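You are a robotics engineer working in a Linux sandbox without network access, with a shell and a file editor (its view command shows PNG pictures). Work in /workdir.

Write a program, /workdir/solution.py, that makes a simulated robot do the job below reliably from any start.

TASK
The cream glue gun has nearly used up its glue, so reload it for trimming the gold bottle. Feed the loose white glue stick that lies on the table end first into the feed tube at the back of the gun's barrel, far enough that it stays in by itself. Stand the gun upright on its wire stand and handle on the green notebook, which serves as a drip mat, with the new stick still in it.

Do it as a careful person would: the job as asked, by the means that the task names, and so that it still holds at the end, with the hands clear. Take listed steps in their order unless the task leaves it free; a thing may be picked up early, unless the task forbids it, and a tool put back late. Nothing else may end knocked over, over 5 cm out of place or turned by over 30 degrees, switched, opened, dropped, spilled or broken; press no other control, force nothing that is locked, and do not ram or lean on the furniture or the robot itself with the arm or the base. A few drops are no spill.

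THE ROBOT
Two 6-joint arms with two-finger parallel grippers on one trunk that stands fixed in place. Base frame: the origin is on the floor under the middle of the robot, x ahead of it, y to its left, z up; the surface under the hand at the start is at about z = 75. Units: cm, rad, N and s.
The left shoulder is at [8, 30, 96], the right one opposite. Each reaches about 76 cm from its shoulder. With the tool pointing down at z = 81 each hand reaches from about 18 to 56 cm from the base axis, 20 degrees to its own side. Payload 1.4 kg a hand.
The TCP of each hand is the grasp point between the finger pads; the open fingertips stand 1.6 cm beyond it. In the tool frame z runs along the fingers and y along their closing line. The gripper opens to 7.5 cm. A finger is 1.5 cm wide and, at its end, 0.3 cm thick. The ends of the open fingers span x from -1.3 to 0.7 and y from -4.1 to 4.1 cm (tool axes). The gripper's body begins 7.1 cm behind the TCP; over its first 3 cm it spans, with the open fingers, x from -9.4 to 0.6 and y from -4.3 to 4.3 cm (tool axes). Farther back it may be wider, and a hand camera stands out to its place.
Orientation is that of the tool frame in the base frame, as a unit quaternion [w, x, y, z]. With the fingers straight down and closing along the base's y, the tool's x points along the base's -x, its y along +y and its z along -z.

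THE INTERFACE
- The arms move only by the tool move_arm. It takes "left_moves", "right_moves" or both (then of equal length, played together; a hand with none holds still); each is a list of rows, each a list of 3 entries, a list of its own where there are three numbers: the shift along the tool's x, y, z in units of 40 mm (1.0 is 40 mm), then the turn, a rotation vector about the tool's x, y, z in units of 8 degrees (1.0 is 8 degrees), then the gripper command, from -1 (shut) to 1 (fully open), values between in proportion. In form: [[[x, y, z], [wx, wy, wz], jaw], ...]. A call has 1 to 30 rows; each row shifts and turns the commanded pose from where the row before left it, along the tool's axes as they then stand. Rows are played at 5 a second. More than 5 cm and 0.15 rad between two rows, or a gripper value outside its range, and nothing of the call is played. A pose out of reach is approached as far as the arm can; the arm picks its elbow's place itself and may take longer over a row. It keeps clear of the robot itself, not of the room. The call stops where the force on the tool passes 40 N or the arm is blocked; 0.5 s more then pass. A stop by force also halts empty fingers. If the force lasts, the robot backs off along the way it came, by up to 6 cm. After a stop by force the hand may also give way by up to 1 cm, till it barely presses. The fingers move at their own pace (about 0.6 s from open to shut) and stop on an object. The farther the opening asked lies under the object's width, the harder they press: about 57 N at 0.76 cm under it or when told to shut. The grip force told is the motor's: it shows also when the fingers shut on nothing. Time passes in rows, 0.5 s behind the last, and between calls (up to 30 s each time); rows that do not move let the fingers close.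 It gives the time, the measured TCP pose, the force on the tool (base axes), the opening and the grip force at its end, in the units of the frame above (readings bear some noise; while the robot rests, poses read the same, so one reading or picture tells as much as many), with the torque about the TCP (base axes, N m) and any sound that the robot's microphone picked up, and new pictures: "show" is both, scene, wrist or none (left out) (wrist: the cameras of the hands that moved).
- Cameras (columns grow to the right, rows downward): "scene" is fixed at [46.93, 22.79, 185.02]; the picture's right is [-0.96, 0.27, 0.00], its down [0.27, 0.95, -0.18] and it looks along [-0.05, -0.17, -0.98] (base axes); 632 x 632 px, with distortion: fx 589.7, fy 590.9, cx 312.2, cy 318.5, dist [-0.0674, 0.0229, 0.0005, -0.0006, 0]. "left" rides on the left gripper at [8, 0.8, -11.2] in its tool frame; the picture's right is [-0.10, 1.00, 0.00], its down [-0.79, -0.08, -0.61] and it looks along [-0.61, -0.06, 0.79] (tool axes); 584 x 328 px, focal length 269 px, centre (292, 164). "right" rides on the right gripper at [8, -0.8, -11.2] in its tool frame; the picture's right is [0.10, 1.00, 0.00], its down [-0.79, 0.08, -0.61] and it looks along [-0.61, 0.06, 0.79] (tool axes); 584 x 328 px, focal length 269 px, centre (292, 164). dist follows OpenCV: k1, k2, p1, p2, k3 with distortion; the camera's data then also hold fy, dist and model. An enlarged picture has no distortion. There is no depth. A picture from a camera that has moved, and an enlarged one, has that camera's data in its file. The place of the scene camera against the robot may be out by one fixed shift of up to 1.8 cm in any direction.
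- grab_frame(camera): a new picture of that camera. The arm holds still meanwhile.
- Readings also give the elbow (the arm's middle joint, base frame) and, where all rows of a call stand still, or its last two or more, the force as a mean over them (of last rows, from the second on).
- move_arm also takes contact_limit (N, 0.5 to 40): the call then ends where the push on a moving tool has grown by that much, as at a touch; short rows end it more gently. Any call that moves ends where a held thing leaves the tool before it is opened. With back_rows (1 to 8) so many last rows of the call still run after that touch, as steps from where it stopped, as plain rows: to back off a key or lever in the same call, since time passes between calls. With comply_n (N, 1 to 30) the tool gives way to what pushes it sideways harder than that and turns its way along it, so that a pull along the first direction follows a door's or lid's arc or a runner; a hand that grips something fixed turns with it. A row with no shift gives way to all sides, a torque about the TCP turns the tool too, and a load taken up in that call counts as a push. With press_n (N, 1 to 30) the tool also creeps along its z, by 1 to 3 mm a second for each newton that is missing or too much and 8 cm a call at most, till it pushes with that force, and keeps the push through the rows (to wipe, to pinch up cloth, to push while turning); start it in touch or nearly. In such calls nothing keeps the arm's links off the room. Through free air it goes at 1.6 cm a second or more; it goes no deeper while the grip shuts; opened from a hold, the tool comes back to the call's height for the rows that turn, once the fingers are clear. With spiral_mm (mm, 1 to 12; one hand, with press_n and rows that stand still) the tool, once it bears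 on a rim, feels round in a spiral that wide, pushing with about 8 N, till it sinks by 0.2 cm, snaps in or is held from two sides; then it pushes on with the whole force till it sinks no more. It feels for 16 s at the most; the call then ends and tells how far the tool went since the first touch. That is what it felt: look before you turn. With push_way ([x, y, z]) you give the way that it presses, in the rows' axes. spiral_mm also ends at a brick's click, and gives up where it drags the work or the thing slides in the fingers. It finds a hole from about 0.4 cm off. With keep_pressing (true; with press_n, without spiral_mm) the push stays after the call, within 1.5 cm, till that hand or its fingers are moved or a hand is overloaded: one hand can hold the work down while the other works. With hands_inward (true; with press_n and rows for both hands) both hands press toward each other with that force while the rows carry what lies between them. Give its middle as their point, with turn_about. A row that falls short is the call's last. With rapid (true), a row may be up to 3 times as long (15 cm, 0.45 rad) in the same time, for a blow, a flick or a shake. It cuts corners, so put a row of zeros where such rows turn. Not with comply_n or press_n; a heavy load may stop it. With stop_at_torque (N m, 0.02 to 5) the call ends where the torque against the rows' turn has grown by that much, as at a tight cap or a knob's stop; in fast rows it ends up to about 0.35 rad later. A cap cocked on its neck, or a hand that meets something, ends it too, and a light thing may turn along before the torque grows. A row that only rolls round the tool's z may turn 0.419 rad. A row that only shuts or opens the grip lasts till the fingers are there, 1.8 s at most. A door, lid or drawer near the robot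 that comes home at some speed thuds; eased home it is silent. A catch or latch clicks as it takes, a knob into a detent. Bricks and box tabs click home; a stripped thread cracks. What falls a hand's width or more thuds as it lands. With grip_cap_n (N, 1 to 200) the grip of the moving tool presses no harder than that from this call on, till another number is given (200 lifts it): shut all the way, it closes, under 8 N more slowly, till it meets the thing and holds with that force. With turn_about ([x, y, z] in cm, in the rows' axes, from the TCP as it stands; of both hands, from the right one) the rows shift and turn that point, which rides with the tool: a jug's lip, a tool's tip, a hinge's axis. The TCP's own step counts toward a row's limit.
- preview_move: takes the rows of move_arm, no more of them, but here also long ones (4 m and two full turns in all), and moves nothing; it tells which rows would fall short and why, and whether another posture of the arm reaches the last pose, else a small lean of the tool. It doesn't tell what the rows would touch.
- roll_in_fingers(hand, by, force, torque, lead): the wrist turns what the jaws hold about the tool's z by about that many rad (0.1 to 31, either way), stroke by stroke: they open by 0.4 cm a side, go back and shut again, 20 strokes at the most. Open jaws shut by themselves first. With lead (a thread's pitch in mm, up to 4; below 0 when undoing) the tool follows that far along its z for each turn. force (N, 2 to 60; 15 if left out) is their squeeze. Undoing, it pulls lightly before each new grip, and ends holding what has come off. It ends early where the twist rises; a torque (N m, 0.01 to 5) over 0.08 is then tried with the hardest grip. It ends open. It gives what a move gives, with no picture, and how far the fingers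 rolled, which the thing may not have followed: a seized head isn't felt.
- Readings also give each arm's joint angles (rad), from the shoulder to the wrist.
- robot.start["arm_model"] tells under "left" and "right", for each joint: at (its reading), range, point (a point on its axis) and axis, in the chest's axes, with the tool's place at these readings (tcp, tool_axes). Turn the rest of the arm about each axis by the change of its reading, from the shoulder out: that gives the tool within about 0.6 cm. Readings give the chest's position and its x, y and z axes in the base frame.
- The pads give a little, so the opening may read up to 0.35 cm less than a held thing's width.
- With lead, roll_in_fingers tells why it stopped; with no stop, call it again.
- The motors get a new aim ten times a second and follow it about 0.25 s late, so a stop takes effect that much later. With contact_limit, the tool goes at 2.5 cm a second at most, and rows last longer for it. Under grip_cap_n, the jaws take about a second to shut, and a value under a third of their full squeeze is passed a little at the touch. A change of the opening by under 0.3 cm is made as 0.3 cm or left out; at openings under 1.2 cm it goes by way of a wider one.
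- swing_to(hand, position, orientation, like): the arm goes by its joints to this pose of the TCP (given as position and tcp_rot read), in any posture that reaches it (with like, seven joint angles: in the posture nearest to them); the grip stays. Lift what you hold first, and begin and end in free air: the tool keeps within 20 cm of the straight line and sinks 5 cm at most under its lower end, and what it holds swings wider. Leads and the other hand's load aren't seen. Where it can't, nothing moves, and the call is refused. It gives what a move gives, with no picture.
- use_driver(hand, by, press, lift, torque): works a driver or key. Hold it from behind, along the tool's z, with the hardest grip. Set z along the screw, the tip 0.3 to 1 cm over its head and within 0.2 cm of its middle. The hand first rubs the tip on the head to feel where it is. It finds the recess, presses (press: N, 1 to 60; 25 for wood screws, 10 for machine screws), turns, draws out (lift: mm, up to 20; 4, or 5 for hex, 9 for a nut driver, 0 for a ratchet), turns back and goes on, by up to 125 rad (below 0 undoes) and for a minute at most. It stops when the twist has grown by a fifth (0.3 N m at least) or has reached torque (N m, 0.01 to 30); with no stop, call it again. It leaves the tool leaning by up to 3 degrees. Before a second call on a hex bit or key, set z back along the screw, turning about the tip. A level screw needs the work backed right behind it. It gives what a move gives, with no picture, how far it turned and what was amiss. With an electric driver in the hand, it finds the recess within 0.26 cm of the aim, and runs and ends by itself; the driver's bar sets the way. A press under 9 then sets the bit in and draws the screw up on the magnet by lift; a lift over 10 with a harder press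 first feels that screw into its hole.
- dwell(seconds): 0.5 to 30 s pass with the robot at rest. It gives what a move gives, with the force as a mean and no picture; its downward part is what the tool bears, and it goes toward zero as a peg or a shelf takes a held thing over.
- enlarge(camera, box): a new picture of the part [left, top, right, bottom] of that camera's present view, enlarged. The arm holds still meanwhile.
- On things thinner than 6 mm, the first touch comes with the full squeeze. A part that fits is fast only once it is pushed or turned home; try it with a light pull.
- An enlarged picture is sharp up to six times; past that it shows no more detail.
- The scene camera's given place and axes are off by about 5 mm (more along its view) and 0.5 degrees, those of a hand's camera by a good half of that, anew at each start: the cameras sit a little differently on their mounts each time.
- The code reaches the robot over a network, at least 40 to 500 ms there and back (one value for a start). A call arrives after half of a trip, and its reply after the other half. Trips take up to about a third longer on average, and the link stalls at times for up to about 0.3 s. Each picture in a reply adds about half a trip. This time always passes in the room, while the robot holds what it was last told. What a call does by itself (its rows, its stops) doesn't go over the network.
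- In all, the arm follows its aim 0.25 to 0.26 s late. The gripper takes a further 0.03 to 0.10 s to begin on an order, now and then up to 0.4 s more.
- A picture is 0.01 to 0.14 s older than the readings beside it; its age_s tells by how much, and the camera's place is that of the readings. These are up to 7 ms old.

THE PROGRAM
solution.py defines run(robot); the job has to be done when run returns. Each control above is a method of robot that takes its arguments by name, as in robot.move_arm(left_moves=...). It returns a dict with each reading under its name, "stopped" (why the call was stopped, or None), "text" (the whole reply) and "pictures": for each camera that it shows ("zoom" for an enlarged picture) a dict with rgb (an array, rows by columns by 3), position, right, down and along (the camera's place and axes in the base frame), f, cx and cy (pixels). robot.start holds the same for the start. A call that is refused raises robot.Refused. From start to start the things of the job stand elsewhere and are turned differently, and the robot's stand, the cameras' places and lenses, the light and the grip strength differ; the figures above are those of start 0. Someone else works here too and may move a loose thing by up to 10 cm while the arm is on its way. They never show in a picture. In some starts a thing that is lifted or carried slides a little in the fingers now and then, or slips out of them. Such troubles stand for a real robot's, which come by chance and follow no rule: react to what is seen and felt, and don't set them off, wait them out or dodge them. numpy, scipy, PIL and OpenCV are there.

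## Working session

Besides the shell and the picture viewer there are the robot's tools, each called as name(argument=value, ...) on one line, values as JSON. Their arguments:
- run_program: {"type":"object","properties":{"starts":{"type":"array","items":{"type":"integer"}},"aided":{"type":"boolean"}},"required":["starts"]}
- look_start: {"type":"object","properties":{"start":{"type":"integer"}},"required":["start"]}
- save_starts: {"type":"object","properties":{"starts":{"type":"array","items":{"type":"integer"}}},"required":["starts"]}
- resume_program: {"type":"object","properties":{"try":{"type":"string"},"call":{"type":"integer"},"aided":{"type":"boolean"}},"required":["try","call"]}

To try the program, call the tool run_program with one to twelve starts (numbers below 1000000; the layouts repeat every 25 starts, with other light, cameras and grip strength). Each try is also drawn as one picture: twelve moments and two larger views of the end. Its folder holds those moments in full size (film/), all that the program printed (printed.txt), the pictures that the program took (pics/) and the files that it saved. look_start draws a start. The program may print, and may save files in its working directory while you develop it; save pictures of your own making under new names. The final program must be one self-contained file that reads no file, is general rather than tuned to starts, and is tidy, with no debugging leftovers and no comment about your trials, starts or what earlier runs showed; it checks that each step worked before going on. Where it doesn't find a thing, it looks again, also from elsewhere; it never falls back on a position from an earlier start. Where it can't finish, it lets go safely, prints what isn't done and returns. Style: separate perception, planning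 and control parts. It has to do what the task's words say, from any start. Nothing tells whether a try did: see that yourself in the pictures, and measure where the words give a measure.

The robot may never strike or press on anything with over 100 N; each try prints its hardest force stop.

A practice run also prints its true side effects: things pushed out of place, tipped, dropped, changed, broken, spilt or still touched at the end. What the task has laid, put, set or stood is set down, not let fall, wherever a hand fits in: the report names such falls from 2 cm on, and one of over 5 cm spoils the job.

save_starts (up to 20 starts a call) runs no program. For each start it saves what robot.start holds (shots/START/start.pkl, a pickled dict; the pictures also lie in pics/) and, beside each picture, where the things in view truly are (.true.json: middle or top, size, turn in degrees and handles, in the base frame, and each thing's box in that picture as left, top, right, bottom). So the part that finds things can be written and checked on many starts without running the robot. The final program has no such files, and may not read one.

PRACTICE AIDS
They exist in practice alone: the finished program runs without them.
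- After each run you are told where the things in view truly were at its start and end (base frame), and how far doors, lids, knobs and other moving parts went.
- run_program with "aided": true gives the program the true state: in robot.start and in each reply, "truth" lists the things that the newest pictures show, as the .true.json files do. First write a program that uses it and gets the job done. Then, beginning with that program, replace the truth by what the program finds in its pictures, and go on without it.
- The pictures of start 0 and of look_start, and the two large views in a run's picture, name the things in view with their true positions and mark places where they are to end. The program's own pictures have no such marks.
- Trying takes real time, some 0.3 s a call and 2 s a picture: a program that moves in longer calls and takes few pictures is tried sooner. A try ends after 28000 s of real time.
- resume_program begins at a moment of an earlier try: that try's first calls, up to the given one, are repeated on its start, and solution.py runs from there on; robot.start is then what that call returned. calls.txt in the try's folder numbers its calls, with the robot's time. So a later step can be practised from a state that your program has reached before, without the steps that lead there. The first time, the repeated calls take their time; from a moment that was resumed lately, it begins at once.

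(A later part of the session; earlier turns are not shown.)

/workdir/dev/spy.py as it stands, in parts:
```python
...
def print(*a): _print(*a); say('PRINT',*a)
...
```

run_program(starts=[213,223,244,292,135,265,294,272,288,239,133,238], aided=true)

```text
start 213: the program ran to its end; ended at 403 s after 257 calls; force stops 0; side effects: none; picture: runs/035_start213/film.png
truly, at the start (base frame, cm): glue stick middle [50.0, -22.0, 75.5], turned 0.0 degrees; glue gun feed tube top [57.0, -1.2, 84.9], turned 0.0 degrees; glue gun middle [57.0, -2.3, 81.4], turned -90.0 degrees; notebook middle [44.7, 28.7, 75.6], turned 160.0 degrees; wooden gift tag middle [64.5, -34.0, 75.1], turned -78.0 degrees; heat switch middle [55.3, -4.5, 82.0], slid to 0.0 (shut 0.0, open 0.6); box lid middle [67.5, -46.0, 80.2], turned -84.0 degrees; glue gun trigger middle [57.0, -3.4, 79.4], slid to -0.0 (shut 0.0, open 1.4); wire stand middle [57.0, 4.2, 76.0], turned to -0.0 degrees (shut 0.0, open 62.0); gift box middle [67.5, -46.0, 77.6], turned -84.0 degrees; red satin ribbon middle [70.0, -21.6, 75.2], its own corners [[58.4, -20.2, 75.0], [58.7, -23.9, 75.0], [81.4, -22.5, 75.7], [81.4, -19.2, 75.1]], 100% lying open; silver rhinestone strip middle [70.2, 13.0, 75.1], its own corners [[59.6, 16.7, 75.1], [59.2, 15.2, 75.1], [81.1, 10.1, 75.1], [81.5, 11.6, 75.1]], 100% lying open; gold rhinestone strip middle [71.4, -15.9, 75.1], its own corners [[60.1, -16.8, 75.1], [60.3, -18.2, 75.1], [82.9, -15.7, 75.1], [82.7, -14.2, 75.1]], 100% lying open; gold rosette middle [77.5, -26.0, 75.4], turned -80.0 degrees; glue stick cup middle [66.5, -58.5, 78.0], turned -90.0 degrees; silver rosette middle [80.0, -30.5, 75.4], turned -60.0 degrees
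truly, at the end (base frame, cm): glue stick middle [49.4, 31.2, 88.8], turned -167.0 degrees; glue gun feed tube top [46.5, 28.1, 86.2], turned 139.0 degrees; glue gun middle [47.2, 28.9, 82.7], turned 49.0 degrees; notebook middle [44.7, 28.7, 75.6], turned 160.0 degrees; glue gun trigger middle [48.0, 29.8, 80.7], slid to -0.0 (shut 0.0, open 1.4); wire stand middle [43.0, 24.0, 77.3], turned to 0.0 degrees (shut 0.0, open 62.0); box lid middle [67.5, -46.0, 80.2], turned -84.0 degrees
truly, parts that move: heat switch slides from 0 (shut) to 6 (open) mm: 0 at the start, 0 to 0 on the way, 0 at the end; glue gun trigger slides from 0 (shut) to 14 (open) mm: -0 at the start, -0 to -0 on the way, -0 at the end; wire stand turns from 0 (shut) to 62 (open) degrees: -0 at the start, -0 to 0.8 on the way, 0 at the end
Trouble: the gun does not come to stand squarely on the notebook.
Done: the stick is 4.1 cm deep in the gun, which stands on the notebook.

start 223: the program ran to its end; ended at 235 s after 165 calls; force stops 0; side effects: none; picture: runs/035_start223/film.png
truly, at the start (base frame, cm): glue stick middle [50.0, -22.0, 75.5], turned 0.0 degrees; glue gun feed tube top [57.0, -1.2, 84.9], turned 0.0 degrees; glue gun middle [57.0, -2.3, 81.4], turned -90.0 degrees; notebook middle [46.4, 28.5, 75.6], turned 112.0 degrees; wooden gift tag middle [64.5, -34.0, 75.1], turned -78.0 degrees; heat switch middle [55.3, -4.5, 82.0], slid to 0.0 (shut 0.0, open 0.6); glue gun trigger middle [57.0, -3.4, 79.4], slid to -0.0 (shut 0.0, open 1.4); box lid middle [67.5, -46.0, 80.2], turned -84.0 degrees; wire stand middle [57.0, 4.2, 76.0], turned to -0.0 degrees (shut 0.0, open 62.0); red satin ribbon middle [70.0, -21.6, 75.2], its own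 corners [[58.4, -20.2, 75.0], [58.7, -23.9, 75.0], [81.4, -22.5, 75.7], [81.4, -19.2, 75.1]], 100% lying open; gift box middle [67.5, -46.0, 77.6], turned -84.0 degrees; gold rhinestone strip middle [71.4, -15.9, 75.1], its own corners [[60.1, -16.8, 75.1], [60.3, -18.2, 75.1], [82.9, -15.7, 75.1], [82.7, -14.2, 75.1]], 100% lying open; silver rhinestone strip middle [70.2, 13.0, 75.1], its own corners [[59.6, 16.7, 75.1], [59.2, 15.2, 75.1], [81.1, 10.1, 75.1], [81.5, 11.6, 75.1]], 100% lying open; gold rosette middle [77.5, -26.0, 75.4], turned -80.0 degrees; glue stick cup middle [66.5, -58.5, 78.0], turned -90.0 degrees; silver rosette middle [80.0, -30.5, 75.4], turned -60.0 degrees
truly, at the end (base frame, cm): glue stick middle [50.7, 27.7, 89.0], turned 132.0 degrees; glue gun feed tube top [46.2, 28.3, 86.2], turned 83.0 degrees; glue gun middle [47.2, 28.2, 82.7], turned -7.0 degrees; notebook middle [46.4, 28.5, 75.6], turned 112.0 degrees; wire stand middle [40.8, 28.9, 77.3], turned to -0.0 degrees (shut 0.0, open 62.0); heat switch middle [49.3, 26.3, 83.3], slid to 0.0 (shut 0.0, open 0.6); glue gun trigger middle [48.4, 28.1, 80.7], slid to -0.0 (shut 0.0, open 1.4); box lid middle [67.5, -46.0, 80.2], turned -84.0 degrees; wooden gift tag middle [64.5, -34.0, 75.1], turned -78.0 degrees
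truly, parts that move: heat switch slides from 0 (shut) to 6 (open) mm: 0 at the start, 0 to 0 on the way, 0 at the end; glue gun trigger slides from 0 (shut) to 14 (open) mm: -0 at the start, -0 to -0 on the way, -0 at the end; wire stand turns from 0 (shut) to 62 (open) degrees: -0 at the start, -0 to 0.3 on the way, -0 at the end
Trouble: the glue gun has slipped out of the fingers.
Trouble: the glue gun has slipped out of the fingers.
Done: the stick is 3.8 cm deep in the gun, which stands on the notebook.

start 244: the program ran to its end; ended at 128 s after 109 calls; force stops 0; side effects: none; picture: runs/035_start244/film.png
truly, at the start (base frame, cm): glue stick middle [50.0, -22.0, 75.5], turned 0.0 degrees; glue gun feed tube top [57.0, -1.2, 84.9], turned 0.0 degrees; glue gun middle [57.0, -2.3, 81.4], turned -90.0 degrees; notebook middle [52.0, 38.5, 75.6], turned 94.0 degrees; wooden gift tag middle [64.5, -34.0, 75.1], turned -78.0 degrees; heat switch middle [55.3, -4.5, 82.0], slid to 0.0 (shut 0.0, open 0.6); glue gun trigger middle [57.0, -3.4, 79.4], slid to -0.0 (shut 0.0, open 1.4); box lid middle [67.5, -46.0, 80.2], turned -84.0 degrees; wire stand middle [57.0, 4.2, 76.0], turned to -0.0 degrees (shut 0.0, open 62.0); red satin ribbon middle [70.0, -21.6, 75.2], its own corners [[58.4, -20.2, 75.0], [58.7, -23.9, 75.0], [81.4, -22.5, 75.7], [81.4, -19.2, 75.1]], 100% lying open; gift box middle [67.5, -46.0, 77.6], turned -84.0 degrees; gold rhinestone strip middle [71.4, -15.9, 75.1], its own corners [[60.1, -16.8, 75.1], [60.3, -18.2, 75.1], [82.9, -15.7, 75.1], [82.7, -14.2, 75.1]], 100% lying open; silver rhinestone strip middle [70.2, 13.0, 75.1], its own corners [[59.6, 16.7, 75.1], [59.2, 15.2, 75.1], [81.1,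 10.1, 75.1], [81.5, 11.6, 75.1]], 100% lying open; gold rosette middle [77.5, -26.0, 75.4], turned -80.0 degrees; glue stick cup middle [66.5, -58.5, 78.0], turned -90.0 degrees; silver rosette middle [80.0, -30.5, 75.4], turned -60.0 degrees
truly, at the end (base frame, cm): glue stick middle [56.1, 37.6, 88.9], turned 134.0 degrees; glue gun feed tube top [52.1, 39.5, 86.2], turned 66.0 degrees; glue gun middle [53.1, 39.1, 82.7], turned -24.0 degrees; notebook middle [52.0, 38.5, 75.6], turned 94.0 degrees; wire stand middle [47.2, 41.7, 77.3], turned to -0.0 degrees (shut 0.0, open 62.0); heat switch middle [54.4, 36.6, 83.3], slid to 0.0 (shut 0.0, open 0.6); glue gun trigger middle [54.2, 38.6, 80.7], slid to -0.0 (shut 0.0, open 1.4); box lid middle [67.5, -46.0, 80.2], turned -84.0 degrees
truly, parts that move: heat switch slides from 0 (shut) to 6 (open) mm: 0 at the start, 0 to 0 on the way, 0 at the end; glue gun trigger slides from 0 (shut) to 14 (open) mm: -0 at the start, -0 to -0 on the way, -0 at the end; wire stand turns from 0 (shut) to 62 (open) degrees: -0 at the start, -0 to 0.5 on the way, -0 at the end; dial turns from 0 (shut) to 355 (open) degrees: 0 at the start, 0 to 0 on the way, 0 at the end
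Done: the stick is 3.8 cm deep in the gun, which stands on the notebook.

start 292: the program ran to its end; ended at 120 s after 113 calls; force stops 0; side effects: none; picture: runs/035_start292/film.png
truly, at the start (base frame, cm): glue stick middle [50.0, -22.0, 75.5], turned 0.0 degrees; glue gun feed tube top [57.0, -1.2, 84.9], turned 0.0 degrees; glue gun middle [57.0, -2.3, 81.4], turned -90.0 degrees; notebook middle [47.3, 42.3, 75.6], turned 167.0 degrees; wooden gift tag middle [64.5, -34.0, 75.1], turned -78.0 degrees; heat switch middle [55.3, -4.5, 82.0], slid to 0.0 (shut 0.0, open 0.6); glue gun trigger middle [57.0, -3.4, 79.4], slid to -0.0 (shut 0.0, open 1.4); box lid middle [67.5, -46.0, 80.2], turned -84.0 degrees; wire stand middle [57.0, 4.2, 76.0], turned to -0.0 degrees (shut 0.0, open 62.0); red satin ribbon middle [70.0, -21.6, 75.2], its own corners [[58.4, -20.2, 75.0], [58.7, -23.9, 75.0], [81.4, -22.5, 75.7], [81.4, -19.2, 75.1]], 100% lying open; gift box middle [67.5, -46.0, 77.6], turned -84.0 degrees; gold rhinestone strip middle [71.4, -15.9, 75.1], its own corners [[60.1, -16.8, 75.1], [60.3, -18.2, 75.1], [82.9, -15.7, 75.1], [82.7, -14.2, 75.1]], 100% lying open; silver rhinestone strip middle [70.2, 13.0, 75.1], its own corners [[59.6, 16.7, 75.1], [59.2, 15.2, 75.1], [81.1, 10.1, 75.1], [81.5, 11.6, 75.1]], 100% lying open; gold rosette middle [77.5, -26.0, 75.4], turned -80.0 degrees; glue stick cup middle [66.5, -58.5, 78.0], turned -90.0 degrees; silver rosette middle [80.0, -30.5, 75.4], turned -60.0 degrees
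truly, at the end (base frame, cm): glue stick middle [50.1, 45.9, 88.9], turned -111.0 degrees; glue gun feed tube top [47.1, 42.6, 86.2], turned 138.0 degrees; glue gun middle [47.8, 43.4, 82.7], turned 48.0 degrees; notebook middle [47.3, 42.3, 75.6], turned 167.0 degrees; heat switch middle [50.6, 43.9, 83.3], slid to 0.0 (shut 0.0, open 0.6); glue gun trigger middle [48.6, 44.3, 80.7], slid to -0.0 (shut 0.0, open 1.4); wire stand middle [43.5, 38.6, 77.3], turned to -0.0 degrees (shut 0.0, open 62.0); box lid middle [67.5, -46.0, 80.2], turned -84.0 degrees; wooden gift tag middle [64.5, -34.0, 75.1], turned -78.0 degrees; gift box middle [67.5, -46.0, 77.6], turned -84.0 degrees
truly, parts that move: heat switch slides from 0 (shut) to 6 (open) mm: 0 at the start, 0 to 0 on the way, 0 at the end; glue gun trigger slides from 0 (shut) to 14 (open) mm: -0 at the start, -0 to -0 on the way, -0 at the end; wire stand turns from 0 (shut) to 62 (open) degrees: -0 at the start, -0 to 0.1 on the way, -0 at the end; dial turns from 0 (shut) to 355 (open) degrees: 0 at the start, 0 to 0 on the way, 0 at the end
Done: the stick is 3.9 cm deep in the gun, which stands on the notebook.

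start 135: the program ran to its end; ended at 176 s after 117 calls; force stops 0; side effects: none; picture: runs/035_start135/film.png
truly, at the start (base frame, cm): glue stick middle [50.0, -27.0, 75.5], turned 0.0 degrees; glue gun feed tube top [57.0, -6.2, 84.9], turned 0.0 degrees; glue gun middle [57.0, -7.3, 81.4], turned -90.0 degrees; notebook middle [56.0, 29.0, 75.6], turned 17.0 degrees; glue gun trigger middle [57.0, -8.4, 79.4], slid to -0.0 (shut 0.0, open 1.4); wooden gift tag middle [64.5, -39.0, 75.1], turned -78.0 degrees; red satin ribbon middle [70.0, -26.6, 75.2], its own corners [[58.4, -25.2, 75.0], [58.7, -28.9, 75.0], [81.4, -27.5, 75.7], [81.4, -24.2, 75.1]], 100% lying open; gold rhinestone strip middle [71.4, -20.9, 75.1], its own corners [[60.1, -21.8, 75.1], [60.3, -23.2, 75.1], [82.9, -20.7, 75.1], [82.7, -19.2, 75.1]], 100% lying open; box lid middle [67.5, -51.0, 80.2], turned -84.0 degrees; wire stand middle [57.0, -0.8, 76.0], turned to -0.0 degrees (shut 0.0, open 62.0); gift box middle [67.5, -51.0, 77.6], turned -84.0 degrees; gold rosette middle [77.5, -31.0, 75.4], turned -80.0 degrees; silver rhinestone strip middle [70.2, 8.0, 75.1], its own corners [[59.6, 11.7, 75.1], [59.2, 10.2, 75.1], [81.1, 5.1, 75.1], [81.5, 6.6, 75.1]], 100% lying open; silver rosette middle [80.0, -35.5, 75.4], turned -60.0 degrees; glue stick cup middle [66.5, -63.5, 78.0], turned -90.0 degrees
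truly, at the end (base frame, cm): glue stick middle [60.0, 26.7, 88.8], turned 107.0 degrees; glue gun feed tube top [56.9, 29.9, 86.2], turned 44.0 degrees; glue gun middle [57.6, 29.2, 82.7], turned -46.0 degrees; notebook middle [56.0, 29.0, 75.6], turned 17.0 degrees; wire stand middle [53.2, 33.8, 77.3], turned to -0.0 degrees (shut 0.0, open 62.0); heat switch middle [58.0, 26.4, 83.3], slid to 0.0 (shut 0.0, open 0.6); glue gun trigger middle [58.4, 28.3, 80.7], slid to -0.0 (shut 0.0, open 1.4); box lid middle [67.5, -51.0, 80.2], turned -84.0 degrees; wooden gift tag middle [64.5, -39.0, 75.1], turned -78.0 degrees
truly, parts that move: glue gun trigger slides from 0 (shut) to 14 (open) mm: -0 at the start, -0 to -0 on the way, -0 at the end; wire stand turns from 0 (shut) to 62 (open) degrees: -0 at the start, -0 to 0.1 on the way, -0 at the end; heat switch slides from 0 (shut) to 6 (open) mm: 0 at the start, 0 to 0 on the way, 0 at the end; dial turns from 0 (shut) to 355 (open) degrees: 0 at the start, 0 to 0 on the way, 0 at the end
Done: the stick is 3.8 cm deep in the gun, which stands on the notebook.

start 265: the program ran to its end; ended at 201 s after 127 calls; force stops 0; side effects: none; picture: runs/035_start265/film.png
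truly, at the start (base frame, cm): glue stick middle [55.0, -22.0, 75.5], turned 0.0 degrees; glue gun feed tube top [62.0, -1.2, 84.9], turned 0.0 degrees; glue gun middle [62.0, -2.3, 81.4], turned -90.0 degrees; notebook middle [53.3, 41.6, 75.6], turned 94.0 degrees; wooden gift tag middle [69.5, -34.0, 75.1], turned -78.0 degrees; heat switch middle [60.3, -4.5, 82.0], slid to 0.0 (shut 0.0, open 0.6); glue gun trigger middle [62.0, -3.4, 79.4], slid to -0.0 (shut 0.0, open 1.4); wire stand middle [62.0, 4.2, 76.0], turned to -0.0 degrees (shut 0.0, open 62.0); box lid middle [72.5, -46.0, 80.2], turned -84.0 degrees; gift box middle [72.5, -46.0, 77.6], turned -84.0 degrees; red satin ribbon middle [75.0, -21.6, 75.2], its own corners [[63.4, -20.2, 75.0], [63.7, -23.9, 75.0], [86.4, -22.5, 75.7], [86.4, -19.2, 75.1]], 100% lying open; gold rhinestone strip middle [76.4, -15.9, 75.1], its own corners [[65.1, -16.8, 75.1], [65.3, -18.2, 75.1], [87.9, -15.7, 75.1], [87.7, -14.2, 75.1]], 100% lying open; silver rhinestone strip middle [75.2, 13.0, 75.1], its own corners [[64.6, 16.7, 75.1], [64.2, 15.2, 75.1], [86.1, 10.1, 75.1], [86.5, 11.6, 75.1]], 100% lying open; glue stick cup middle [71.5, -58.5, 78.0], turned -90.0 degrees
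truly, at the end (base frame, cm): glue stick middle [57.5, 40.8, 88.9], turned 134.0 degrees; glue gun feed tube top [53.4, 42.8, 86.2], turned 65.0 degrees; glue gun middle [54.3, 42.3, 82.7], turned -25.0 degrees; notebook middle [53.3, 41.6, 75.6], turned 94.0 degrees; wire stand middle [48.5, 45.0, 77.3], turned to -0.0 degrees (shut 0.0, open 62.0); heat switch middle [55.6, 39.9, 83.3], slid to 0.0 (shut 0.0, open 0.6); glue gun trigger middle [55.4, 41.8, 80.7], slid to -0.0 (shut 0.0, open 1.4)
truly, parts that move: heat switch slides from 0 (shut) to 6 (open) mm: 0 at the start, 0 to 0 on the way, 0 at the end; glue gun trigger slides from 0 (shut) to 14 (open) mm: -0 at the start, -0 to -0 on the way, -0 at the end; wire stand turns from 0 (shut) to 62 (open) degrees: -0 at the start, -0 to 0.4 on the way, -0 at the end; dial turns from 0 (shut) to 355 (open) degrees: 0 at the start, 0 to 0 on the way, 0 at the end
Done: the stick is 3.7 cm deep in the gun, which stands on the notebook.

start 294: the program ran to its end; ended at 157 s after 113 calls; force stops 0; side effects: none; picture: runs/035_start294/film.png
truly, at the start (base frame, cm): glue stick middle [50.0, -22.0, 75.5], turned 0.0 degrees; glue gun feed tube top [57.0, -1.2, 84.9], turned 0.0 degrees; glue gun middle [57.0, -2.3, 81.4], turned -90.0 degrees; notebook middle [52.0, 38.5, 75.6], turned 94.0 degrees; wooden gift tag middle [64.5, -34.0, 75.1], turned -78.0 degrees; heat switch middle [55.3, -4.5, 82.0], slid to 0.0 (shut 0.0, open 0.6); glue gun trigger middle [57.0, -3.4, 79.4], slid to -0.0 (shut 0.0, open 1.4); box lid middle [67.5, -46.0, 80.2], turned -84.0 degrees; wire stand middle [57.0, 4.2, 76.0], turned to -0.0 degrees (shut 0.0, open 62.0); red satin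 ribbon middle [70.0, -21.6, 75.2], its own corners [[58.4, -20.2, 75.0], [58.7, -23.9, 75.0], [81.4, -22.5, 75.7], [81.4, -19.2, 75.1]], 100% lying open; gift box middle [67.5, -46.0, 77.6], turned -84.0 degrees; gold rhinestone strip middle [71.4, -15.9, 75.1], its own corners [[60.1, -16.8, 75.1], [60.3, -18.2, 75.1], [82.9, -15.7, 75.1], [82.7, -14.2, 75.1]], 100% lying open; silver rhinestone strip middle [70.2, 13.0, 75.1], its own corners [[59.6, 16.7, 75.1], [59.2, 15.2, 75.1], [81.1, 10.1, 75.1], [81.5, 11.6, 75.1]], 100% lying open; gold rosette middle [77.5, -26.0, 75.4], turned -80.0 degrees; glue stick cup middle [66.5, -58.5, 78.0], turned -90.0 degrees; silver rosette middle [80.0, -30.5, 75.4], turned -60.0 degrees
truly, at the end (base frame, cm): glue stick middle [56.2, 37.6, 88.8], turned 169.0 degrees; glue gun feed tube top [52.2, 39.4, 86.2], turned 66.0 degrees; glue gun middle [53.1, 39.0, 82.7], turned -24.0 degrees; notebook middle [52.0, 38.5, 75.6], turned 94.0 degrees; wire stand middle [47.3, 41.7, 77.3], turned to -0.0 degrees (shut 0.0, open 62.0); heat switch middle [54.5, 36.6, 83.3], slid to 0.0 (shut 0.0, open 0.6); glue gun trigger middle [54.2, 38.5, 80.7], slid to -0.0 (shut 0.0, open 1.4); box lid middle [67.5, -46.0, 80.2], turned -84.0 degrees
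truly, parts that move: heat switch slides from 0 (shut) to 6 (open) mm: 0 at the start, 0 to 0 on the way, 0 at the end; glue gun trigger slides from 0 (shut) to 14 (open) mm: -0 at the start, -0 to -0 on the way, -0 at the end; wire stand turns from 0 (shut) to 62 (open) degrees: -0 at the start, -0 to 0.4 on the way, -0 at the end; dial turns from 0 (shut) to 355 (open) degrees: 0 at the start, 0 to 0 on the way, 0 at the end
Done: the stick is 3.9 cm deep in the gun, which stands on the notebook.

start 272: the program ran to its end; ended at 115 s after 109 calls; force stops 0; side effects: none; picture: runs/035_start272/film.png
truly, at the start (base frame, cm): glue stick middle [50.0, -27.0, 75.5], turned 0.0 degrees; glue gun feed tube top [57.0, -6.2, 84.9], turned 0.0 degrees; glue gun middle [57.0, -7.3, 81.4], turned -90.0 degrees; notebook middle [46.6, 24.9, 75.6], turned 123.0 degrees; glue gun trigger middle [57.0, -8.4, 79.4], slid to -0.0 (shut 0.0, open 1.4); wooden gift tag middle [64.5, -39.0, 75.1], turned -78.0 degrees; red satin ribbon middle [70.0, -26.6, 75.2], its own corners [[58.4, -25.2, 75.0], [58.7, -28.9, 75.0], [81.4, -27.5, 75.7], [81.4, -24.2, 75.1]], 100% lying open; gold rhinestone strip middle [71.4, -20.9, 75.1], its own corners [[60.1, -21.8, 75.1], [60.3, -23.2, 75.1], [82.9, -20.7, 75.1], [82.7, -19.2, 75.1]], 100% lying open; box lid middle [67.5, -51.0, 80.2], turned -84.0 degrees; wire stand middle [57.0, -0.8, 76.0], turned to -0.0 degrees (shut 0.0, open 62.0); gift box middle [67.5, -51.0, 77.6], turned -84.0 degrees; silver rhinestone strip middle [70.2, 8.0, 75.1], its own corners [[59.6, 11.7, 75.1], [59.2, 10.2, 75.1], [81.1, 5.1, 75.1], [81.5, 6.6, 75.1]], 100% lying open; glue stick cup middle [66.5, -63.5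, 78.0], turned -90.0 degrees
truly, at the end (base frame, cm): glue stick middle [51.3, 25.4, 88.8], turned 149.0 degrees; glue gun feed tube top [47.0, 25.0, 86.2], turned 96.0 degrees; glue gun middle [48.0, 25.1, 82.7], turned 6.0 degrees; notebook middle [46.6, 24.9, 75.6], turned 123.0 degrees; heat switch middle [50.4, 23.6, 83.3], slid to 0.0 (shut 0.0, open 0.6); wire stand middle [41.6, 24.4, 77.3], turned to -0.0 degrees (shut 0.0, open 62.0); glue gun trigger middle [49.2, 25.2, 80.7], slid to -0.0 (shut 0.0, open 1.4); box lid middle [67.5, -51.0, 80.2], turned -84.0 degrees; wooden gift tag middle [64.5, -39.0, 75.1], turned -78.0 degrees
truly, parts that move: glue gun trigger slides from 0 (shut) to 14 (open) mm: -0 at the start, -0 to -0 on the way, -0 at the end; wire stand turns from 0 (shut) to 62 (open) degrees: -0 at the start, -0 to 0.7 on the way, -0 at the end; heat switch slides from 0 (shut) to 6 (open) mm: 0 at the start, 0 to 0 on the way, 0 at the end
Done: the stick is 3.8 cm deep in the gun, which stands on the notebook.

start 288: the program ran to its end; ended at 150 s after 118 calls; force stops 0; side effects: none; picture: runs/035_start288/film.png
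truly, at the start (base frame, cm): glue stick middle [50.0, -22.0, 75.5], turned 0.0 degrees; glue gun feed tube top [57.0, -1.2, 84.9], turned 0.0 degrees; glue gun middle [57.0, -2.3, 81.4], turned -90.0 degrees; notebook middle [44.7, 28.7, 75.6], turned 160.0 degrees; wooden gift tag middle [64.5, -34.0, 75.1], turned -78.0 degrees; heat switch middle [55.3, -4.5, 82.0], slid to 0.0 (shut 0.0, open 0.6); glue gun trigger middle [57.0, -3.4, 79.4], slid to -0.0 (shut 0.0, open 1.4); wire stand middle [57.0, 4.2, 76.0], turned to -0.0 degrees (shut 0.0, open 62.0); box lid middle [67.5, -46.0, 80.2], turned -84.0 degrees; red satin ribbon middle [70.0, -21.6, 75.2], its own corners [[58.4, -20.2, 75.0], [58.7, -23.9, 75.0], [81.4, -22.5, 75.7], [81.4, -19.2, 75.1]], 100% lying open; gift box middle [67.5, -46.0, 77.6], turned -84.0 degrees; silver rhinestone strip middle [70.2, 13.0, 75.1], its own corners [[59.6, 16.7, 75.1], [59.2, 15.2, 75.1], [81.1, 10.1, 75.1], [81.5, 11.6, 75.1]], 100% lying open; gold rhinestone strip middle [71.4, -15.9, 75.1], its own corners [[60.1, -16.8, 75.1], [60.3, -18.2, 75.1], [82.9, -15.7, 75.1], [82.7, -14.2, 75.1]], 100% lying open; gold rosette middle [77.5, -26.0, 75.4], turned -80.0 degrees; glue stick cup middle [66.5, -58.5, 78.0], turned -90.0 degrees; silver rosette middle [80.0, -30.5, 75.4], turned -60.0 degrees
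truly, at the end (base frame, cm): glue stick middle [47.5, 31.0, 88.9], turned -160.0 degrees; glue gun feed tube top [44.2, 28.3, 86.2], turned 130.0 degrees; glue gun middle [45.0, 29.0, 82.7], turned 40.0 degrees; notebook middle [44.7, 28.7, 75.6], turned 160.0 degrees; heat switch middle [47.8, 29.1, 83.3], slid to 0.0 (shut 0.0, open 0.6); glue gun trigger middle [45.9, 29.7, 80.7], slid to -0.0 (shut 0.0, open 1.4); wire stand middle [40.1, 24.8, 77.3], turned to -0.0 degrees (shut 0.0, open 62.0); box lid middle [67.5, -46.0, 80.2], turned -84.0 degrees
truly, parts that move: heat switch slides from 0 (shut) to 6 (open) mm: 0 at the start, 0 to 0 on the way, 0 at the end; glue gun trigger slides from 0 (shut) to 14 (open) mm: -0 at the start, -0 to -0 on the way, -0 at the end; wire stand turns from 0 (shut) to 62 (open) degrees: -0 at the start, -0 to 0.4 on the way, -0 at the end
Done: the stick is 3.8 cm deep in the gun, which stands on the notebook.

start 239: the program ran to its end; ended at 877 s after 651 calls; force stops 0; side effects: none; picture: runs/035_start239/film.png
truly, at the start (base frame, cm): glue stick middle [55.0, -27.0, 75.5], turned 0.0 degrees; glue gun feed tube top [62.0, -6.2, 84.9], turned 0.0 degrees; glue gun middle [62.0, -7.3, 81.4], turned -90.0 degrees; notebook middle [71.3, 35.8, 75.7], turned -82.0 degrees; glue gun trigger middle [62.0, -8.4, 79.4], slid to -0.0 (shut 0.0, open 1.4); wooden gift tag middle [69.5, -39.0, 75.1], turned -78.0 degrees; red satin ribbon middle [75.0, -26.6, 75.2], its own corners [[63.4, -25.2, 75.0], [63.7, -28.9, 75.0], [86.4, -27.5, 75.7], [86.4, -24.2, 75.1]], 100% lying open; wire stand middle [62.0, -0.8, 76.0], turned to -0.0 degrees (shut 0.0, open 62.0); box lid middle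 [72.5, -51.0, 80.2], turned -84.0 degrees; gold rhinestone strip middle [76.4, -20.9, 75.1], its own corners [[65.1, -21.8, 75.1], [65.3, -23.2, 75.1], [87.9, -20.7, 75.1], [87.7, -19.2, 75.1]], 100% lying open; gift box middle [72.5, -51.0, 77.6], turned -84.0 degrees; silver rhinestone strip middle [75.2, 8.0, 75.1], its own corners [[64.6, 11.7, 75.1], [64.2, 10.2, 75.1], [86.1, 5.1, 75.1], [86.5, 6.6, 75.1]], 100% lying open; gold rosette middle [82.5, -31.0, 75.4], turned -80.0 degrees
truly, at the end (base frame, cm): glue stick middle [75.5, 34.0, 88.8], turned 89.0 degrees; glue gun feed tube top [71.3, 35.4, 86.2], turned 69.0 degrees; glue gun middle [72.3, 35.0, 82.7], turned -21.0 degrees; notebook middle [71.3, 35.8, 75.7], turned -82.0 degrees; wire stand middle [66.3, 37.3, 77.3], turned to -0.0 degrees (shut 0.0, open 62.0)
truly, parts that move: glue gun trigger slides from 0 (shut) to 14 (open) mm: -0 at the start, -0 to -0 on the way, -0 at the end; wire stand turns from 0 (shut) to 62 (open) degrees: -0 at the start, -0 to 0.9 on the way, -0 at the end; heat switch slides from 0 (shut) to 6 (open) mm: 0 at the start, 0 to 0 on the way, 0 at the end; red socket switch turns from -11 (shut) to 11 (open) degrees: 11 at the start, 11 to 11 on the way, 11 at the end; dial turns from 0 (shut) to 355 (open) degrees: 0 at the start, 0 to 0 on the way, 0 at the end
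Trouble: the stick does not enter the feed tube.
Trouble: the stick does not enter the feed tube.
Trouble: the stick does not enter the feed tube.
Done: the stick is 3.9 cm deep in the gun, which stands on the notebook.

start 133: the program ran to its end; ended at 157 s after 115 calls; force stops 0; side effects: none; picture: runs/035_start133/film.png
truly, at the start (base frame, cm): glue stick middle [50.0, -27.0, 75.5], turned 0.0 degrees; glue gun feed tube top [57.0, -6.2, 84.9], turned 0.0 degrees; glue gun middle [57.0, -7.3, 81.4], turned -90.0 degrees; notebook middle [56.6, 24.5, 75.6], turned -7.0 degrees; glue gun trigger middle [57.0, -8.4, 79.4], slid to -0.0 (shut 0.0, open 1.4); wooden gift tag middle [64.5, -39.0, 75.1], turned -78.0 degrees; red satin ribbon middle [70.0, -26.6, 75.2], its own corners [[58.4, -25.2, 75.0], [58.7, -28.9, 75.0], [81.4, -27.5, 75.7], [81.4, -24.2, 75.1]], 100% lying open; gold rhinestone strip middle [71.4, -20.9, 75.1], its own corners [[60.1, -21.8, 75.1], [60.3, -23.2, 75.1], [82.9, -20.7, 75.1], [82.7, -19.2, 75.1]], 100% lying open; box lid middle [67.5, -51.0, 80.2], turned -84.0 degrees; wire stand middle [57.0, -0.8, 76.0], turned to -0.0 degrees (shut 0.0, open 62.0); gift box middle [67.5, -51.0, 77.6], turned -84.0 degrees; gold rosette middle [77.5, -31.0, 75.4], turned -80.0 degrees; silver rhinestone strip middle [70.2, 8.0, 75.1], its own corners [[59.6, 11.7, 75.1], [59.2, 10.2, 75.1], [81.1, 5.1, 75.1], [81.5, 6.6, 75.1]], 100% lying open; silver rosette middle [80.0, -35.5, 75.4], turned -60.0 degrees; glue stick cup middle [66.5, -63.5, 78.0], turned -90.0 degrees; paint dish middle [77.0, 52.0, 76.7], turned -90.0 degrees
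truly, at the end (base frame, cm): glue stick middle [58.7, 20.7, 88.8], turned 61.0 degrees; glue gun feed tube top [56.9, 24.6, 86.2], turned 26.0 degrees; glue gun middle [57.3, 23.7, 82.7], turned -64.0 degrees; notebook middle [56.6, 24.5, 75.6], turned -7.0 degrees; wire stand middle [54.5, 29.5, 77.3], turned to -0.0 degrees (shut 0.0, open 62.0); heat switch middle [56.8, 20.9, 83.3], slid to 0.0 (shut 0.0, open 0.6); glue gun trigger middle [57.9, 22.6, 80.7], slid to -0.0 (shut 0.0, open 1.4); box lid middle [67.5, -51.0, 80.2], turned -84.0 degrees; wooden gift tag middle [64.5, -39.0, 75.1], turned -78.0 degrees
truly, parts that move: glue gun trigger slides from 0 (shut) to 14 (open) mm: -0 at the start, -0 to -0 on the way, -0 at the end; wire stand turns from 0 (shut) to 62 (open) degrees: -0 at the start, -0 to 0.4 on the way, -0 at the end; heat switch slides from 0 (shut) to 6 (open) mm: 0 at the start, 0 to 0 on the way, 0 at the end; dial turns from 0 (shut) to 355 (open) degrees: 0 at the start, 0 to 0 on the way, 0 at the end
Done: the stick is 3.9 cm deep in the gun, which stands on the notebook.

start 238: the program ran to its end; ended at 183 s after 109 calls; force stops 0; side effects: none; picture: runs/035_start238/film.png
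truly, at the start (base frame, cm): glue stick middle [50.0, -22.0, 75.5], turned 0.0 degrees; glue gun feed tube top [57.0, -1.2, 84.9], turned 0.0 degrees; glue gun middle [57.0, -2.3, 81.4], turned -90.0 degrees; notebook middle [44.7, 28.7, 75.6], turned 160.0 degrees; wooden gift tag middle [64.5, -34.0, 75.1], turned -78.0 degrees; heat switch middle [55.3, -4.5, 82.0], slid to 0.0 (shut 0.0, open 0.6); glue gun trigger middle [57.0, -3.4, 79.4], slid to -0.0 (shut 0.0, open 1.4); wire stand middle [57.0, 4.2, 76.0], turned to -0.0 degrees (shut 0.0, open 62.0); box lid middle [67.5, -46.0, 80.2], turned -84.0 degrees; red satin ribbon middle [70.0, -21.6, 75.2], its own corners [[58.4, -20.2, 75.0], [58.7, -23.9, 75.0], [81.4, -22.5, 75.7], [81.4, -19.2, 75.1]], 100% lying open; gift box middle [67.5, -46.0, 77.6], turned -84.0 degrees; silver rhinestone strip middle [70.2, 13.0, 75.1], its own corners [[59.6, 16.7, 75.1], [59.2, 15.2, 75.1], [81.1, 10.1, 75.1], [81.5, 11.6, 75.1]], 100% lying open; gold rhinestone strip middle [71.4, -15.9, 75.1], its own corners [[60.1, -16.8, 75.1], [60.3, -18.2, 75.1], [82.9, -15.7, 75.1], [82.7, -14.2, 75.1]], 100% lying open; gold rosette middle [77.5, -26.0, 75.4], turned -80.0 degrees; glue stick cup middle [66.5, -58.5, 78.0], turned -90.0 degrees; silver rosette middle [80.0, -30.5, 75.4], turned -60.0 degrees
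truly, at the end (base frame, cm): glue stick middle [47.5, 31.1, 88.8], turned 174.0 degrees; glue gun feed tube top [44.2, 28.4, 86.2], turned 131.0 degrees; glue gun middle [45.0, 29.1, 82.7], turned 41.0 degrees; notebook middle [44.7, 28.7, 75.6], turned 160.0 degrees; heat switch middle [47.8, 29.3, 83.3], slid to 0.0 (shut 0.0, open 0.6); glue gun trigger middle [45.9, 29.9, 80.7], slid to -0.0 (shut 0.0, open 1.4); wire stand middle [40.1, 24.9, 77.3], turned to -0.0 degrees (shut 0.0, open 62.0); box lid middle [67.5, -46.0, 80.2], turned -84.0 degrees
truly, parts that move: heat switch slides from 0 (shut) to 6 (open) mm: 0 at the start, 0 to 0 on the way, 0 at the end; glue gun trigger slides from 0 (shut) to 14 (open) mm: -0 at the start, -0 to -0 on the way, -0 at the end; wire stand turns from 0 (shut) to 62 (open) degrees: -0 at the start, -0 to 0.7 on the way, -0 at the end
Done: the stick is 4.0 cm deep in the gun, which stands on the notebook.
```

```bash
cd /workdir; cp -r src bak/src_035; cd dev; export OMP_NUM_THREADS=1 OPENBLAS_NUM_THREADS=1; python3 ev.py 035; grep -n "tip\|dab\|entered\|gauge stick\|PRINT" ../runs/035_start239/log.txt | cut -d: -f2- | head -70
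```

```text
035_start133 116c 155s depth 3.95 tilt 0 z 82.7 feet 1.4 noz 1.2 yaw 26 stand -0.0 moved: red.ribbon 1.3/-1
     Done: the stick is 3.9 cm deep in the gun, which stands on the notebook.
035_start135 118c 172s depth 3.81 tilt 0 z 82.7 feet 1.2 noz 0.2 yaw 44 stand -0.0 moved: red.ribbon 1.4/-1
     Done: the stick is 3.8 cm deep in the gun, which stands on the notebook.
035_start213 258c 398s depth 4.02 tilt 0 z 82.7 feet 1.2 noz 0.4 yaw 139 stand 0.0 moved: red.ribbon 1.4/-3, silver.strip 6.6/-63, gold.strip 0.8/2
     Trouble: the gun does not come to stand squarely on the notebook. | Done: the stick is 4.1 cm deep in the gun, which stands on the notebook.
035_start223 166c 234s depth 3.66 tilt 0 z 82.7 feet 2.0 noz 0.7 yaw 83 stand -0.0 moved: red.ribbon 2.8/-1, gold.strip 1.5/3
     Trouble: the glue gun has slipped out of the fingers. | Trouble: the glue gun has slipped out of the fingers. | Done: the stick is 3.8 cm deep in the gun, which stands on the notebook.
035_start238 110c 179s depth 4.01 tilt 0 z 82.7 feet 2.0 noz 0.6 yaw 131 stand -0.0 moved: red.ribbon 1.4/-1, silver.strip 1.4/1, gold.strip 0.8/2
     Done: the stick is 4.0 cm deep in the gun, which stands on the notebook.
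035_start239 652c 876s depth 3.87 tilt 0 z 82.7 feet 1.6 noz 1.0 yaw 69 stand -0.0 moved: red.ribbon 1.4/-1, gold.strip 0.8/2
     Trouble: the stick does not enter the feed tube. | Trouble: the stick does not enter the feed tube. | Trouble: the stick does not enter the feed tube. | Done: the stick is 3.9 cm deep in the gun, which stands on the notebook.
035_start244 110c 126s depth 3.78 tilt 0 z 82.7 feet 1.4 noz 1.1 yaw 66 stand -0.0 moved: red.ribbon 1.4/-1
     Done: the stick is 3.8 cm deep in the gun, which stands on the notebook.
035_start265 128c 198s depth 3.67 tilt 0 z 82.7 feet 1.2 noz 0.9 yaw 65 stand -0.0 moved: red.ribbon 1.6/-1, silver.strip 1.5/1
     Done: the stick is 3.7 cm deep in the gun, which stands on the notebook.
035_start272 110c 114s depth 3.92 tilt 0 z 82.7 feet 1.7 noz 1.2 yaw 96 stand -0.0 moved: red.ribbon 1.2/-2, silver.strip 1.4/1
     Done: the stick is 3.8 cm deep in the gun, which stands on the notebook.
035_start288 119c 148s depth 3.90 tilt 0 z 82.7 feet 1.9 noz 0.6 yaw 130 stand -0.0 moved: red.ribbon 1.6/-1, gold.strip 0.9/3
     Done: the stick is 3.8 cm deep in the gun, which stands on the notebook.
035_start292 114c 119s depth 3.78 tilt 0 z 82.7 feet 1.9 noz 1.3 yaw 138 stand -0.0 moved: red.ribbon 0.8/-2
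     Done: the stick is 3.9 cm deep in the gun, which stands on the notebook.
035_start294 114c 154s depth 3.85 tilt 0 z 82.7 feet 1.5 noz 1.1 yaw 66 stand -0.0 moved: red.ribbon 1.4/-1
     Done: the stick is 3.9 cm deep in the gun, which stands on the notebook.
[52] gauge stick False True 0.99 0.8
[52] tip [-4.9  -1.97  1.76] [ 4.51 -0.07  3.67] [0.86 0.01 0.52]
[56] gauge stick False False 0.98 0.82
[56] tip [ 0.08 -1.97  0.37] 0.15
[59] gauge stick False False 0.73 0.87
[59] tip [-0.03 -0.49 -0.08] 0.33
[60] dab [ 0.15 -0.05  0.01]
[61] dab [ 0.05  0.03 -0.  ]
[64] entered? [-0.1   0.43  0.05] 0.26
[68] gauge stick False True 0.83 0.82
[69] dab [ 0.44 -0.02  0.04]
[70] dab [ 0.24  0.01 -0.07]
[71] dab [0.08 0.06 0.06]
[72] dab [0.02 0.08 0.01]
[75] entered? [-0.05  0.45  0.06] -0.2
[79] gauge stick False True 0.82 0.85
[80] dab [ 0.17 -0.03  0.26]
[81] dab [0.03 0.06 0.1 ]
[84] entered? [-0.11  0.47  0.09] -0.2
[88] gauge stick False True 0.78 0.83
[89] dab [ 0.18 -0.05  0.06]
[90] dab [0.09 0.05 0.01]
[91] dab [ 0.06  0.03 -0.13]
[94] gauge stick False False 0.77 0.84
[94] entered? [ 0.08 -0.03 -0.15] -0.47
[98] gauge stick False False 0.73 0.88
[99] dab [-0.    0.06 -0.  ]
[100] dab [-0.04  0.03  0.06]
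[103] entered? [-0.11  0.48  0.06] -0.15
[107] gauge stick False True 0.81 0.82
[108] dab [ 0.21 -0.    0.13]
[109] dab [ 0.07  0.09 -0.04]
[110] dab [ 0.28 -0.    0.14]
[111] dab [ 0.1   0.07 -0.02]
[114] entered? [-0.05  0.48  0.04] -0.22
[118] gauge stick False True 0.82 0.82
[119] dab [ 0.12 -0.05  0.11]
[120] dab [ 0.05  0.04 -0.04]
[121] dab [ 0.08  0.   -0.25]
[122] dab [ 0.01  0.01 -0.14]
[125] gauge stick False False 0.77 0.84
[125] entered? [ 0.06 -0.04 -0.18] -0.55
[129] gauge stick False False 0.73 0.89
[130] dab [-0.1  -0.03  0.  ]
[131] dab [-0.04  0.    0.15]
[134] entered? [-0.13  0.45  0.06] -0.14
[138] gauge stick False True 0.74 0.83
[139] dab [ 0.11 -0.01 -0.03]
[142] entered? [-0.11  0.41 -0.02] -0.22
[146] gauge stick False True 0.87 0.82
[147] dab [0.04 0.03 0.11]
[147] PRINT Trouble: the stick does not enter the feed tube.
[205] gauge stick False True 0.99 0.84
[205] tip [-4.95 -1.84  1.21] [ 4.48 -0.09  3.67] [0.85 0.01 0.52]
[209] gauge stick False False 0.91 0.85
[209] tip [ 0.21 -1.45 -0.3 ] 0.43
[212] gauge stick False False 0.74 0.88
[212] tip [-0.02 -0.32 -0.55] 0.44
[215] gauge stick False False 0.73 0.88
[215] tip [-0.   -0.72  0.01] 0.16
[216] dab [ 0.02 -0.1   0.25]
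[217] dab [ 0.08 -0.03  0.2 ]
[218] dab [-0.01 -0.02  0.15]
[219] dab [ 0.04 -0.01  0.11]
[220] dab [ 0.02  0.02 -0.02]
[223] entered? [-0.09  0.43  0.05] 0.26
[227] gauge stick False True 0.79 0.83
[228] dab [ 0.29 -0.03  0.01]
[229] dab [ 0.09  0.06 -0.02]
[232] entered? [-0.04  0.52  0.03] 0.01
```

```bash
cd /workdir/dev; grep "gauge [TF]" ../runs/035_start239/log.txt | head -12; echo; grep -h "gauge [TF]" ../runs/03[3-5]*/log.txt ../runs/028*/log.txt| python3 -c "
import sys,re,numpy as np
a=np.array([[float(x) for x in re.findall(r'\d\.\d+',l)] for l in sys.stdin]);print(len(a));print(np.percentile(a,[0,1,3,10,30,50],axis=0))"; grep -v "lower\|gauge\|dab\|push" ../runs/035_start213/log.txt | tail -75 | cut -c1-190
```

```text
[52] gauge True [0.81, 0.56, 0.96]
[56] gauge False [0.87, 0.58, 0.95]
[59] gauge False [0.82, 0.57, 0.96]
[64] gauge False [0.72, 0.42, 0.75]
[64] gauge True [0.72, 0.42, 0.75]
[68] gauge True [0.76, 0.54, 0.77]
[75] gauge False [0.72, 0.41, 0.75]
[75] gauge True [0.72, 0.41, 0.75]
[79] gauge True [0.85, 0.56, 0.96]
[84] gauge False [0.73, 0.41, 0.74]
[84] gauge True [0.73, 0.41, 0.74]
[88] gauge True [0.83, 0.56, 0.97]

900
[[0.53   0.39   0.    ]
 [0.58   0.42   0.3861]
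 [0.6    0.46   0.46  ]
 [0.63   0.52   0.5   ]
 [0.71   0.75   0.7   ]
 [0.75   0.78   0.77  ]]
[11] rod 0.5 1.0 [0. 0.] [0. 0.]
[16] gun_ahead 0.49 [-0.79  0.08  0.39] [-0.6   1.58 -0.5 ]
[19] gun_ahead 0.48 [-0.17  0.12 -0.45] [ 1.02  1.05 -1.65]
[23] held_gun 0.56 [57.93 -2.21 81.41] 0.07 0.21 [ 0.14 -0.16] ([57.0, -2.3, 81.4], 0.0, 0) ev 78.11
[25] gripped 3.53
[26] held_gun 0.59 [58.   -2.21 81.4 ] 0.11 0.36 [-0.34 -0.12] ([57.1, -2.3, 81.4], 0.0, 0) ev 87.22
[29] stick_at scene 0.99 [ 50.96 -22.11  75.55] 0.29
[29] rod 0.54 1.0 [0. 0.] [0. 0.]
[33] stick_at right 0.33 [ 53.42 -23.56  75.61] 3.59
[33] pick failed 3.01
[38] stick_at scene 0.99 [ 42.84 -19.14  75.55] 2.72
[38] rod 0.53 1.0 [0. 0.] [0. 0.]
[42] stick_at right 0.96 [ 41.78 -19.86  75.54] -1.41
[42] rod 0.25 1.0 [0. 0.] [0. 0.]
[45] stick_at right 0.98 [ 41.9  -20.02  75.45] -1.63
[45] rod 0.38 1.0 [0. 0.] [0. 0.]
[48] stick_at right 0.96 [ 42.03 -19.9   75.44] -1.62
[48] rod 0.25 1.0 [0. 0.] [0. 0.]
[48] down -0.07 -0.15 0.49
[57] tip [-3.62 -2.15  2.96] [ 3.91 -0.21  4.16] [ 0.89 -0.    0.45]
[61] tip [-0.53 -1.36 -0.36] 2.45
[64] tip [-0.03 -0.74 -0.07] 0.98
[73] entered? [-0.11  0.33  0.02] 0.28
[85] entered? [ 0.05 -0.16  0.19] -0.01
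[94] entered? [ 0.    0.24 -0.05] 0.28
[120] held_gun 0.57 [57.71 -2.54 81.45] -0.68 0.39 [-0.37 -0.11] ([56.8, -2.6, 81.4], -1.0, 0) ev 80.27
[121] stick_depth 1.0 4.1 3.92
[124] book_at 125.98 0.0 [45.02 29.06 76.3 ] 160.16 True
[125] lifted 3.53 3.53 ([56.1, -1.8, 86.3], 0.0, 5)
[125] stand [47.54 31.15 76.3 ] 132.07 2.26 0.76
[129] held_gun 0.68 [45.75 26.47 90.46] 126.74 6.85 [-6.37  2.47] ([43.4, 28.5, 91.6], 129.0, 5) ev 17.69
[132] held_gun 0.58 [46.32 27.6  85.86] 128.01 5.67 [-4.82  2.97] ([43.4, 31.4, 87.1], 134.0, 3) ev 12.48
[134] held_gun 0.42 [42.72 32.94 87.06] 139.18 14.49 [  5.08 -13.41] ([42.9, 33.4, 87.7], 139.0, 7) ev 15.16
[137] held_gun 0.47 [47.34 32.35 86.17] 134.17 11.02 [10.93 -0.62] ([46.1, 30.2, 86.9], 130.0, 11) ev 14.74
[140] book_at 92.67 0.07 [45.17 29.01 76.3 ] 160.07 False
[151] rested [ 0.28  0.05 -0.91] ([45.4, 28.0, 82.9], 126.0, 10)
[152] held_gun 0.87 [45.27 27.8  82.21] 128.45 18.49 [-3.59 17.81] ([45.4, 28.0, 82.9], 126.0, 10) ev 16.14
[153] book_at 89.73 0.0 [45.17 29.01 76.3 ] 160.07 False
[153] stand [47.54 31.15 76.3 ] 132.07 2.26 0.76
[157] held_gun 0.62 [44.32 29.38 90.26] 131.95 5.35 [1.04 5.24] ([44.7, 29.6, 91.1], 127.0, 14) ev 7.11
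[159] held_gun 0.84 [46.18 30.01 87.14] 130.3 17.8 [ -6.   -16.45] ([45.4, 29.7, 87.1], 130.0, 17) ev 57.26
[163] held_gun 0.43 [45.28 28.07 85.34] 128.14 19.89 [-6.37 18.42] ([45.4, 28.9, 85.9], 131.0, 2) ev 12.59
[166] held_gun 0.82 [46.06 30.59 86.92] 134.27 17.2 [  4.55 -16.32] ([45.4, 30.2, 86.9], 134.0, 17) ev 54.83
[169] book_at 58.42 0.0 [45.17 29.01 76.3 ] 160.07 False
[177] rested [ 0.3   0.14 -0.15] ([45.8, 29.1, 82.7], 131.0, 1)
[178] held_gun 0.62 [47.46 26.06 82.56] 133.06 9.52 [6.36 7.02] ([45.8, 29.1, 82.7], 131.0, 1) ev 13.16
[179] book_at 47.85 0.0 [45.17 29.01 76.3 ] 160.07 False
[179] stand [47.54 31.15 76.3 ] 132.07 2.26 0.76
[183] held_gun 0.69 [43.7  32.54 90.76] 129.0 6.43 [-5.01 -4.  ] ([43.1, 32.2, 90.6], 129.0, 6) ev 24.16
[185] held_gun 0.72 [46.22 29.83 86.08] 132.83 1.07 [-0.89 -0.6 ] ([45.5, 29.6, 85.9], 132.0, 1) ev 21.65
[186] book_at 53.03 0.0 [45.17 29.01 76.3 ] 160.07 False
[193] rested [0.24 0.01 0.06] ([45.4, 29.3, 82.7], 131.0, 0)
[194] held_gun 0.43 [43.94 28.59 82.79] 136.65 9.03 [8.97 0.58] ([45.4, 29.3, 82.7], 131.0, 0) ev 12.4
[195] book_at 45.27 0.0 [45.17 29.01 76.3 ] 160.07 False
[195] stand [47.54 31.15 76.3 ] 132.07 2.26 0.76
[199] held_gun 0.68 [47.55 28.53 90.55] 124.79 5.14 [-4.88  1.59] ([46.0, 30.0, 90.4], 126.0, 7) ev 17.66
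[202] held_gun 0.51 [45.89 27.39 86.14] 127.98 7.79 [-7.76 -0.31] ([44.5, 31.0, 86.0], 133.0, 2) ev 14.42
[205] held_gun 0.49 [44.7  32.76 86.3 ] 137.43 5.81 [ 4.43 -3.75] ([44.5, 32.8, 86.0], 137.0, 5) ev 13.92
[208] held_gun 0.61 [48.82 26.42 86.24] 124.25 7.33 [-6.68  2.98] ([45.7, 30.0, 86.1], 131.0, 3) ev 14.76
[211] book_at 54.94 0.01 [45.17 29.01 76.3 ] 160.07 False
[218] rested [0.1  0.05 0.34] ([42.8, 33.0, 83.0], 139.0, 7)
[219] held_gun 0.8 [43.56 33.43 82.8 ] 139.66 6.87 [ 6.82 -0.68] ([42.8, 33.0, 83.0], 139.0, 7) ev 31.45
[220] book_at 47.13 0.02 [45.17 29.01 76.3 ] 160.07 False
[220] PRINT Trouble: the gun does not come to stand squarely on the notebook.
[225] held_gun 0.57 [44.48 29.87 90.73] 136.97 9.65 [8.72 4.04] ([44.1, 29.2, 90.9], 131.0, 3) ev 16.64
[227] held_gun 0.53 [45.86 29.44 86.26] 127.23 7.08 [-5.78 -4.06] ([45.0, 29.0, 86.4], 127.0, 6) ev 17.58
[229] held_gun 0.51 [47.94 25.61 85.98] 125.58 6.74 [-6.62  1.14] ([45.1, 29.1, 86.1], 131.0, 2) ev 12.84
[233] held_gun 0.36 [42.52 34.08 86.7 ] 124.82 17.92 [  9.15 -15.06] ([42.9, 32.9, 86.1], 138.0, 6) ev 10.25
[244] rested [ 0.07 -0.03  0.15] ([47.3, 28.9, 82.7], 139.0, 1)
[245] held_gun 0.57 [47.77 28.45 82.27] 137.71 15.31 [ 5.86 13.94] ([47.3, 28.9, 82.7], 139.0, 1) ev 14.01
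[253] gun_at 0.74 0.92 [48.52 29.73 81.4 ] 139.38 0.16 ([47.2, 28.9, 82.7], 139.0, 0)
[254] stick_depth 0.99 4.0 4.02
[257] gun_at 0.75 0.94 [47.95 29.27 82.7 ] 139.37 0.18 ([47.2, 28.9, 82.7], 139.0, 0)
[257] final 0.86 0.53
[257] PRINT Done: the stick is 4.1 cm deep in the gun, which stands on the notebook.
```

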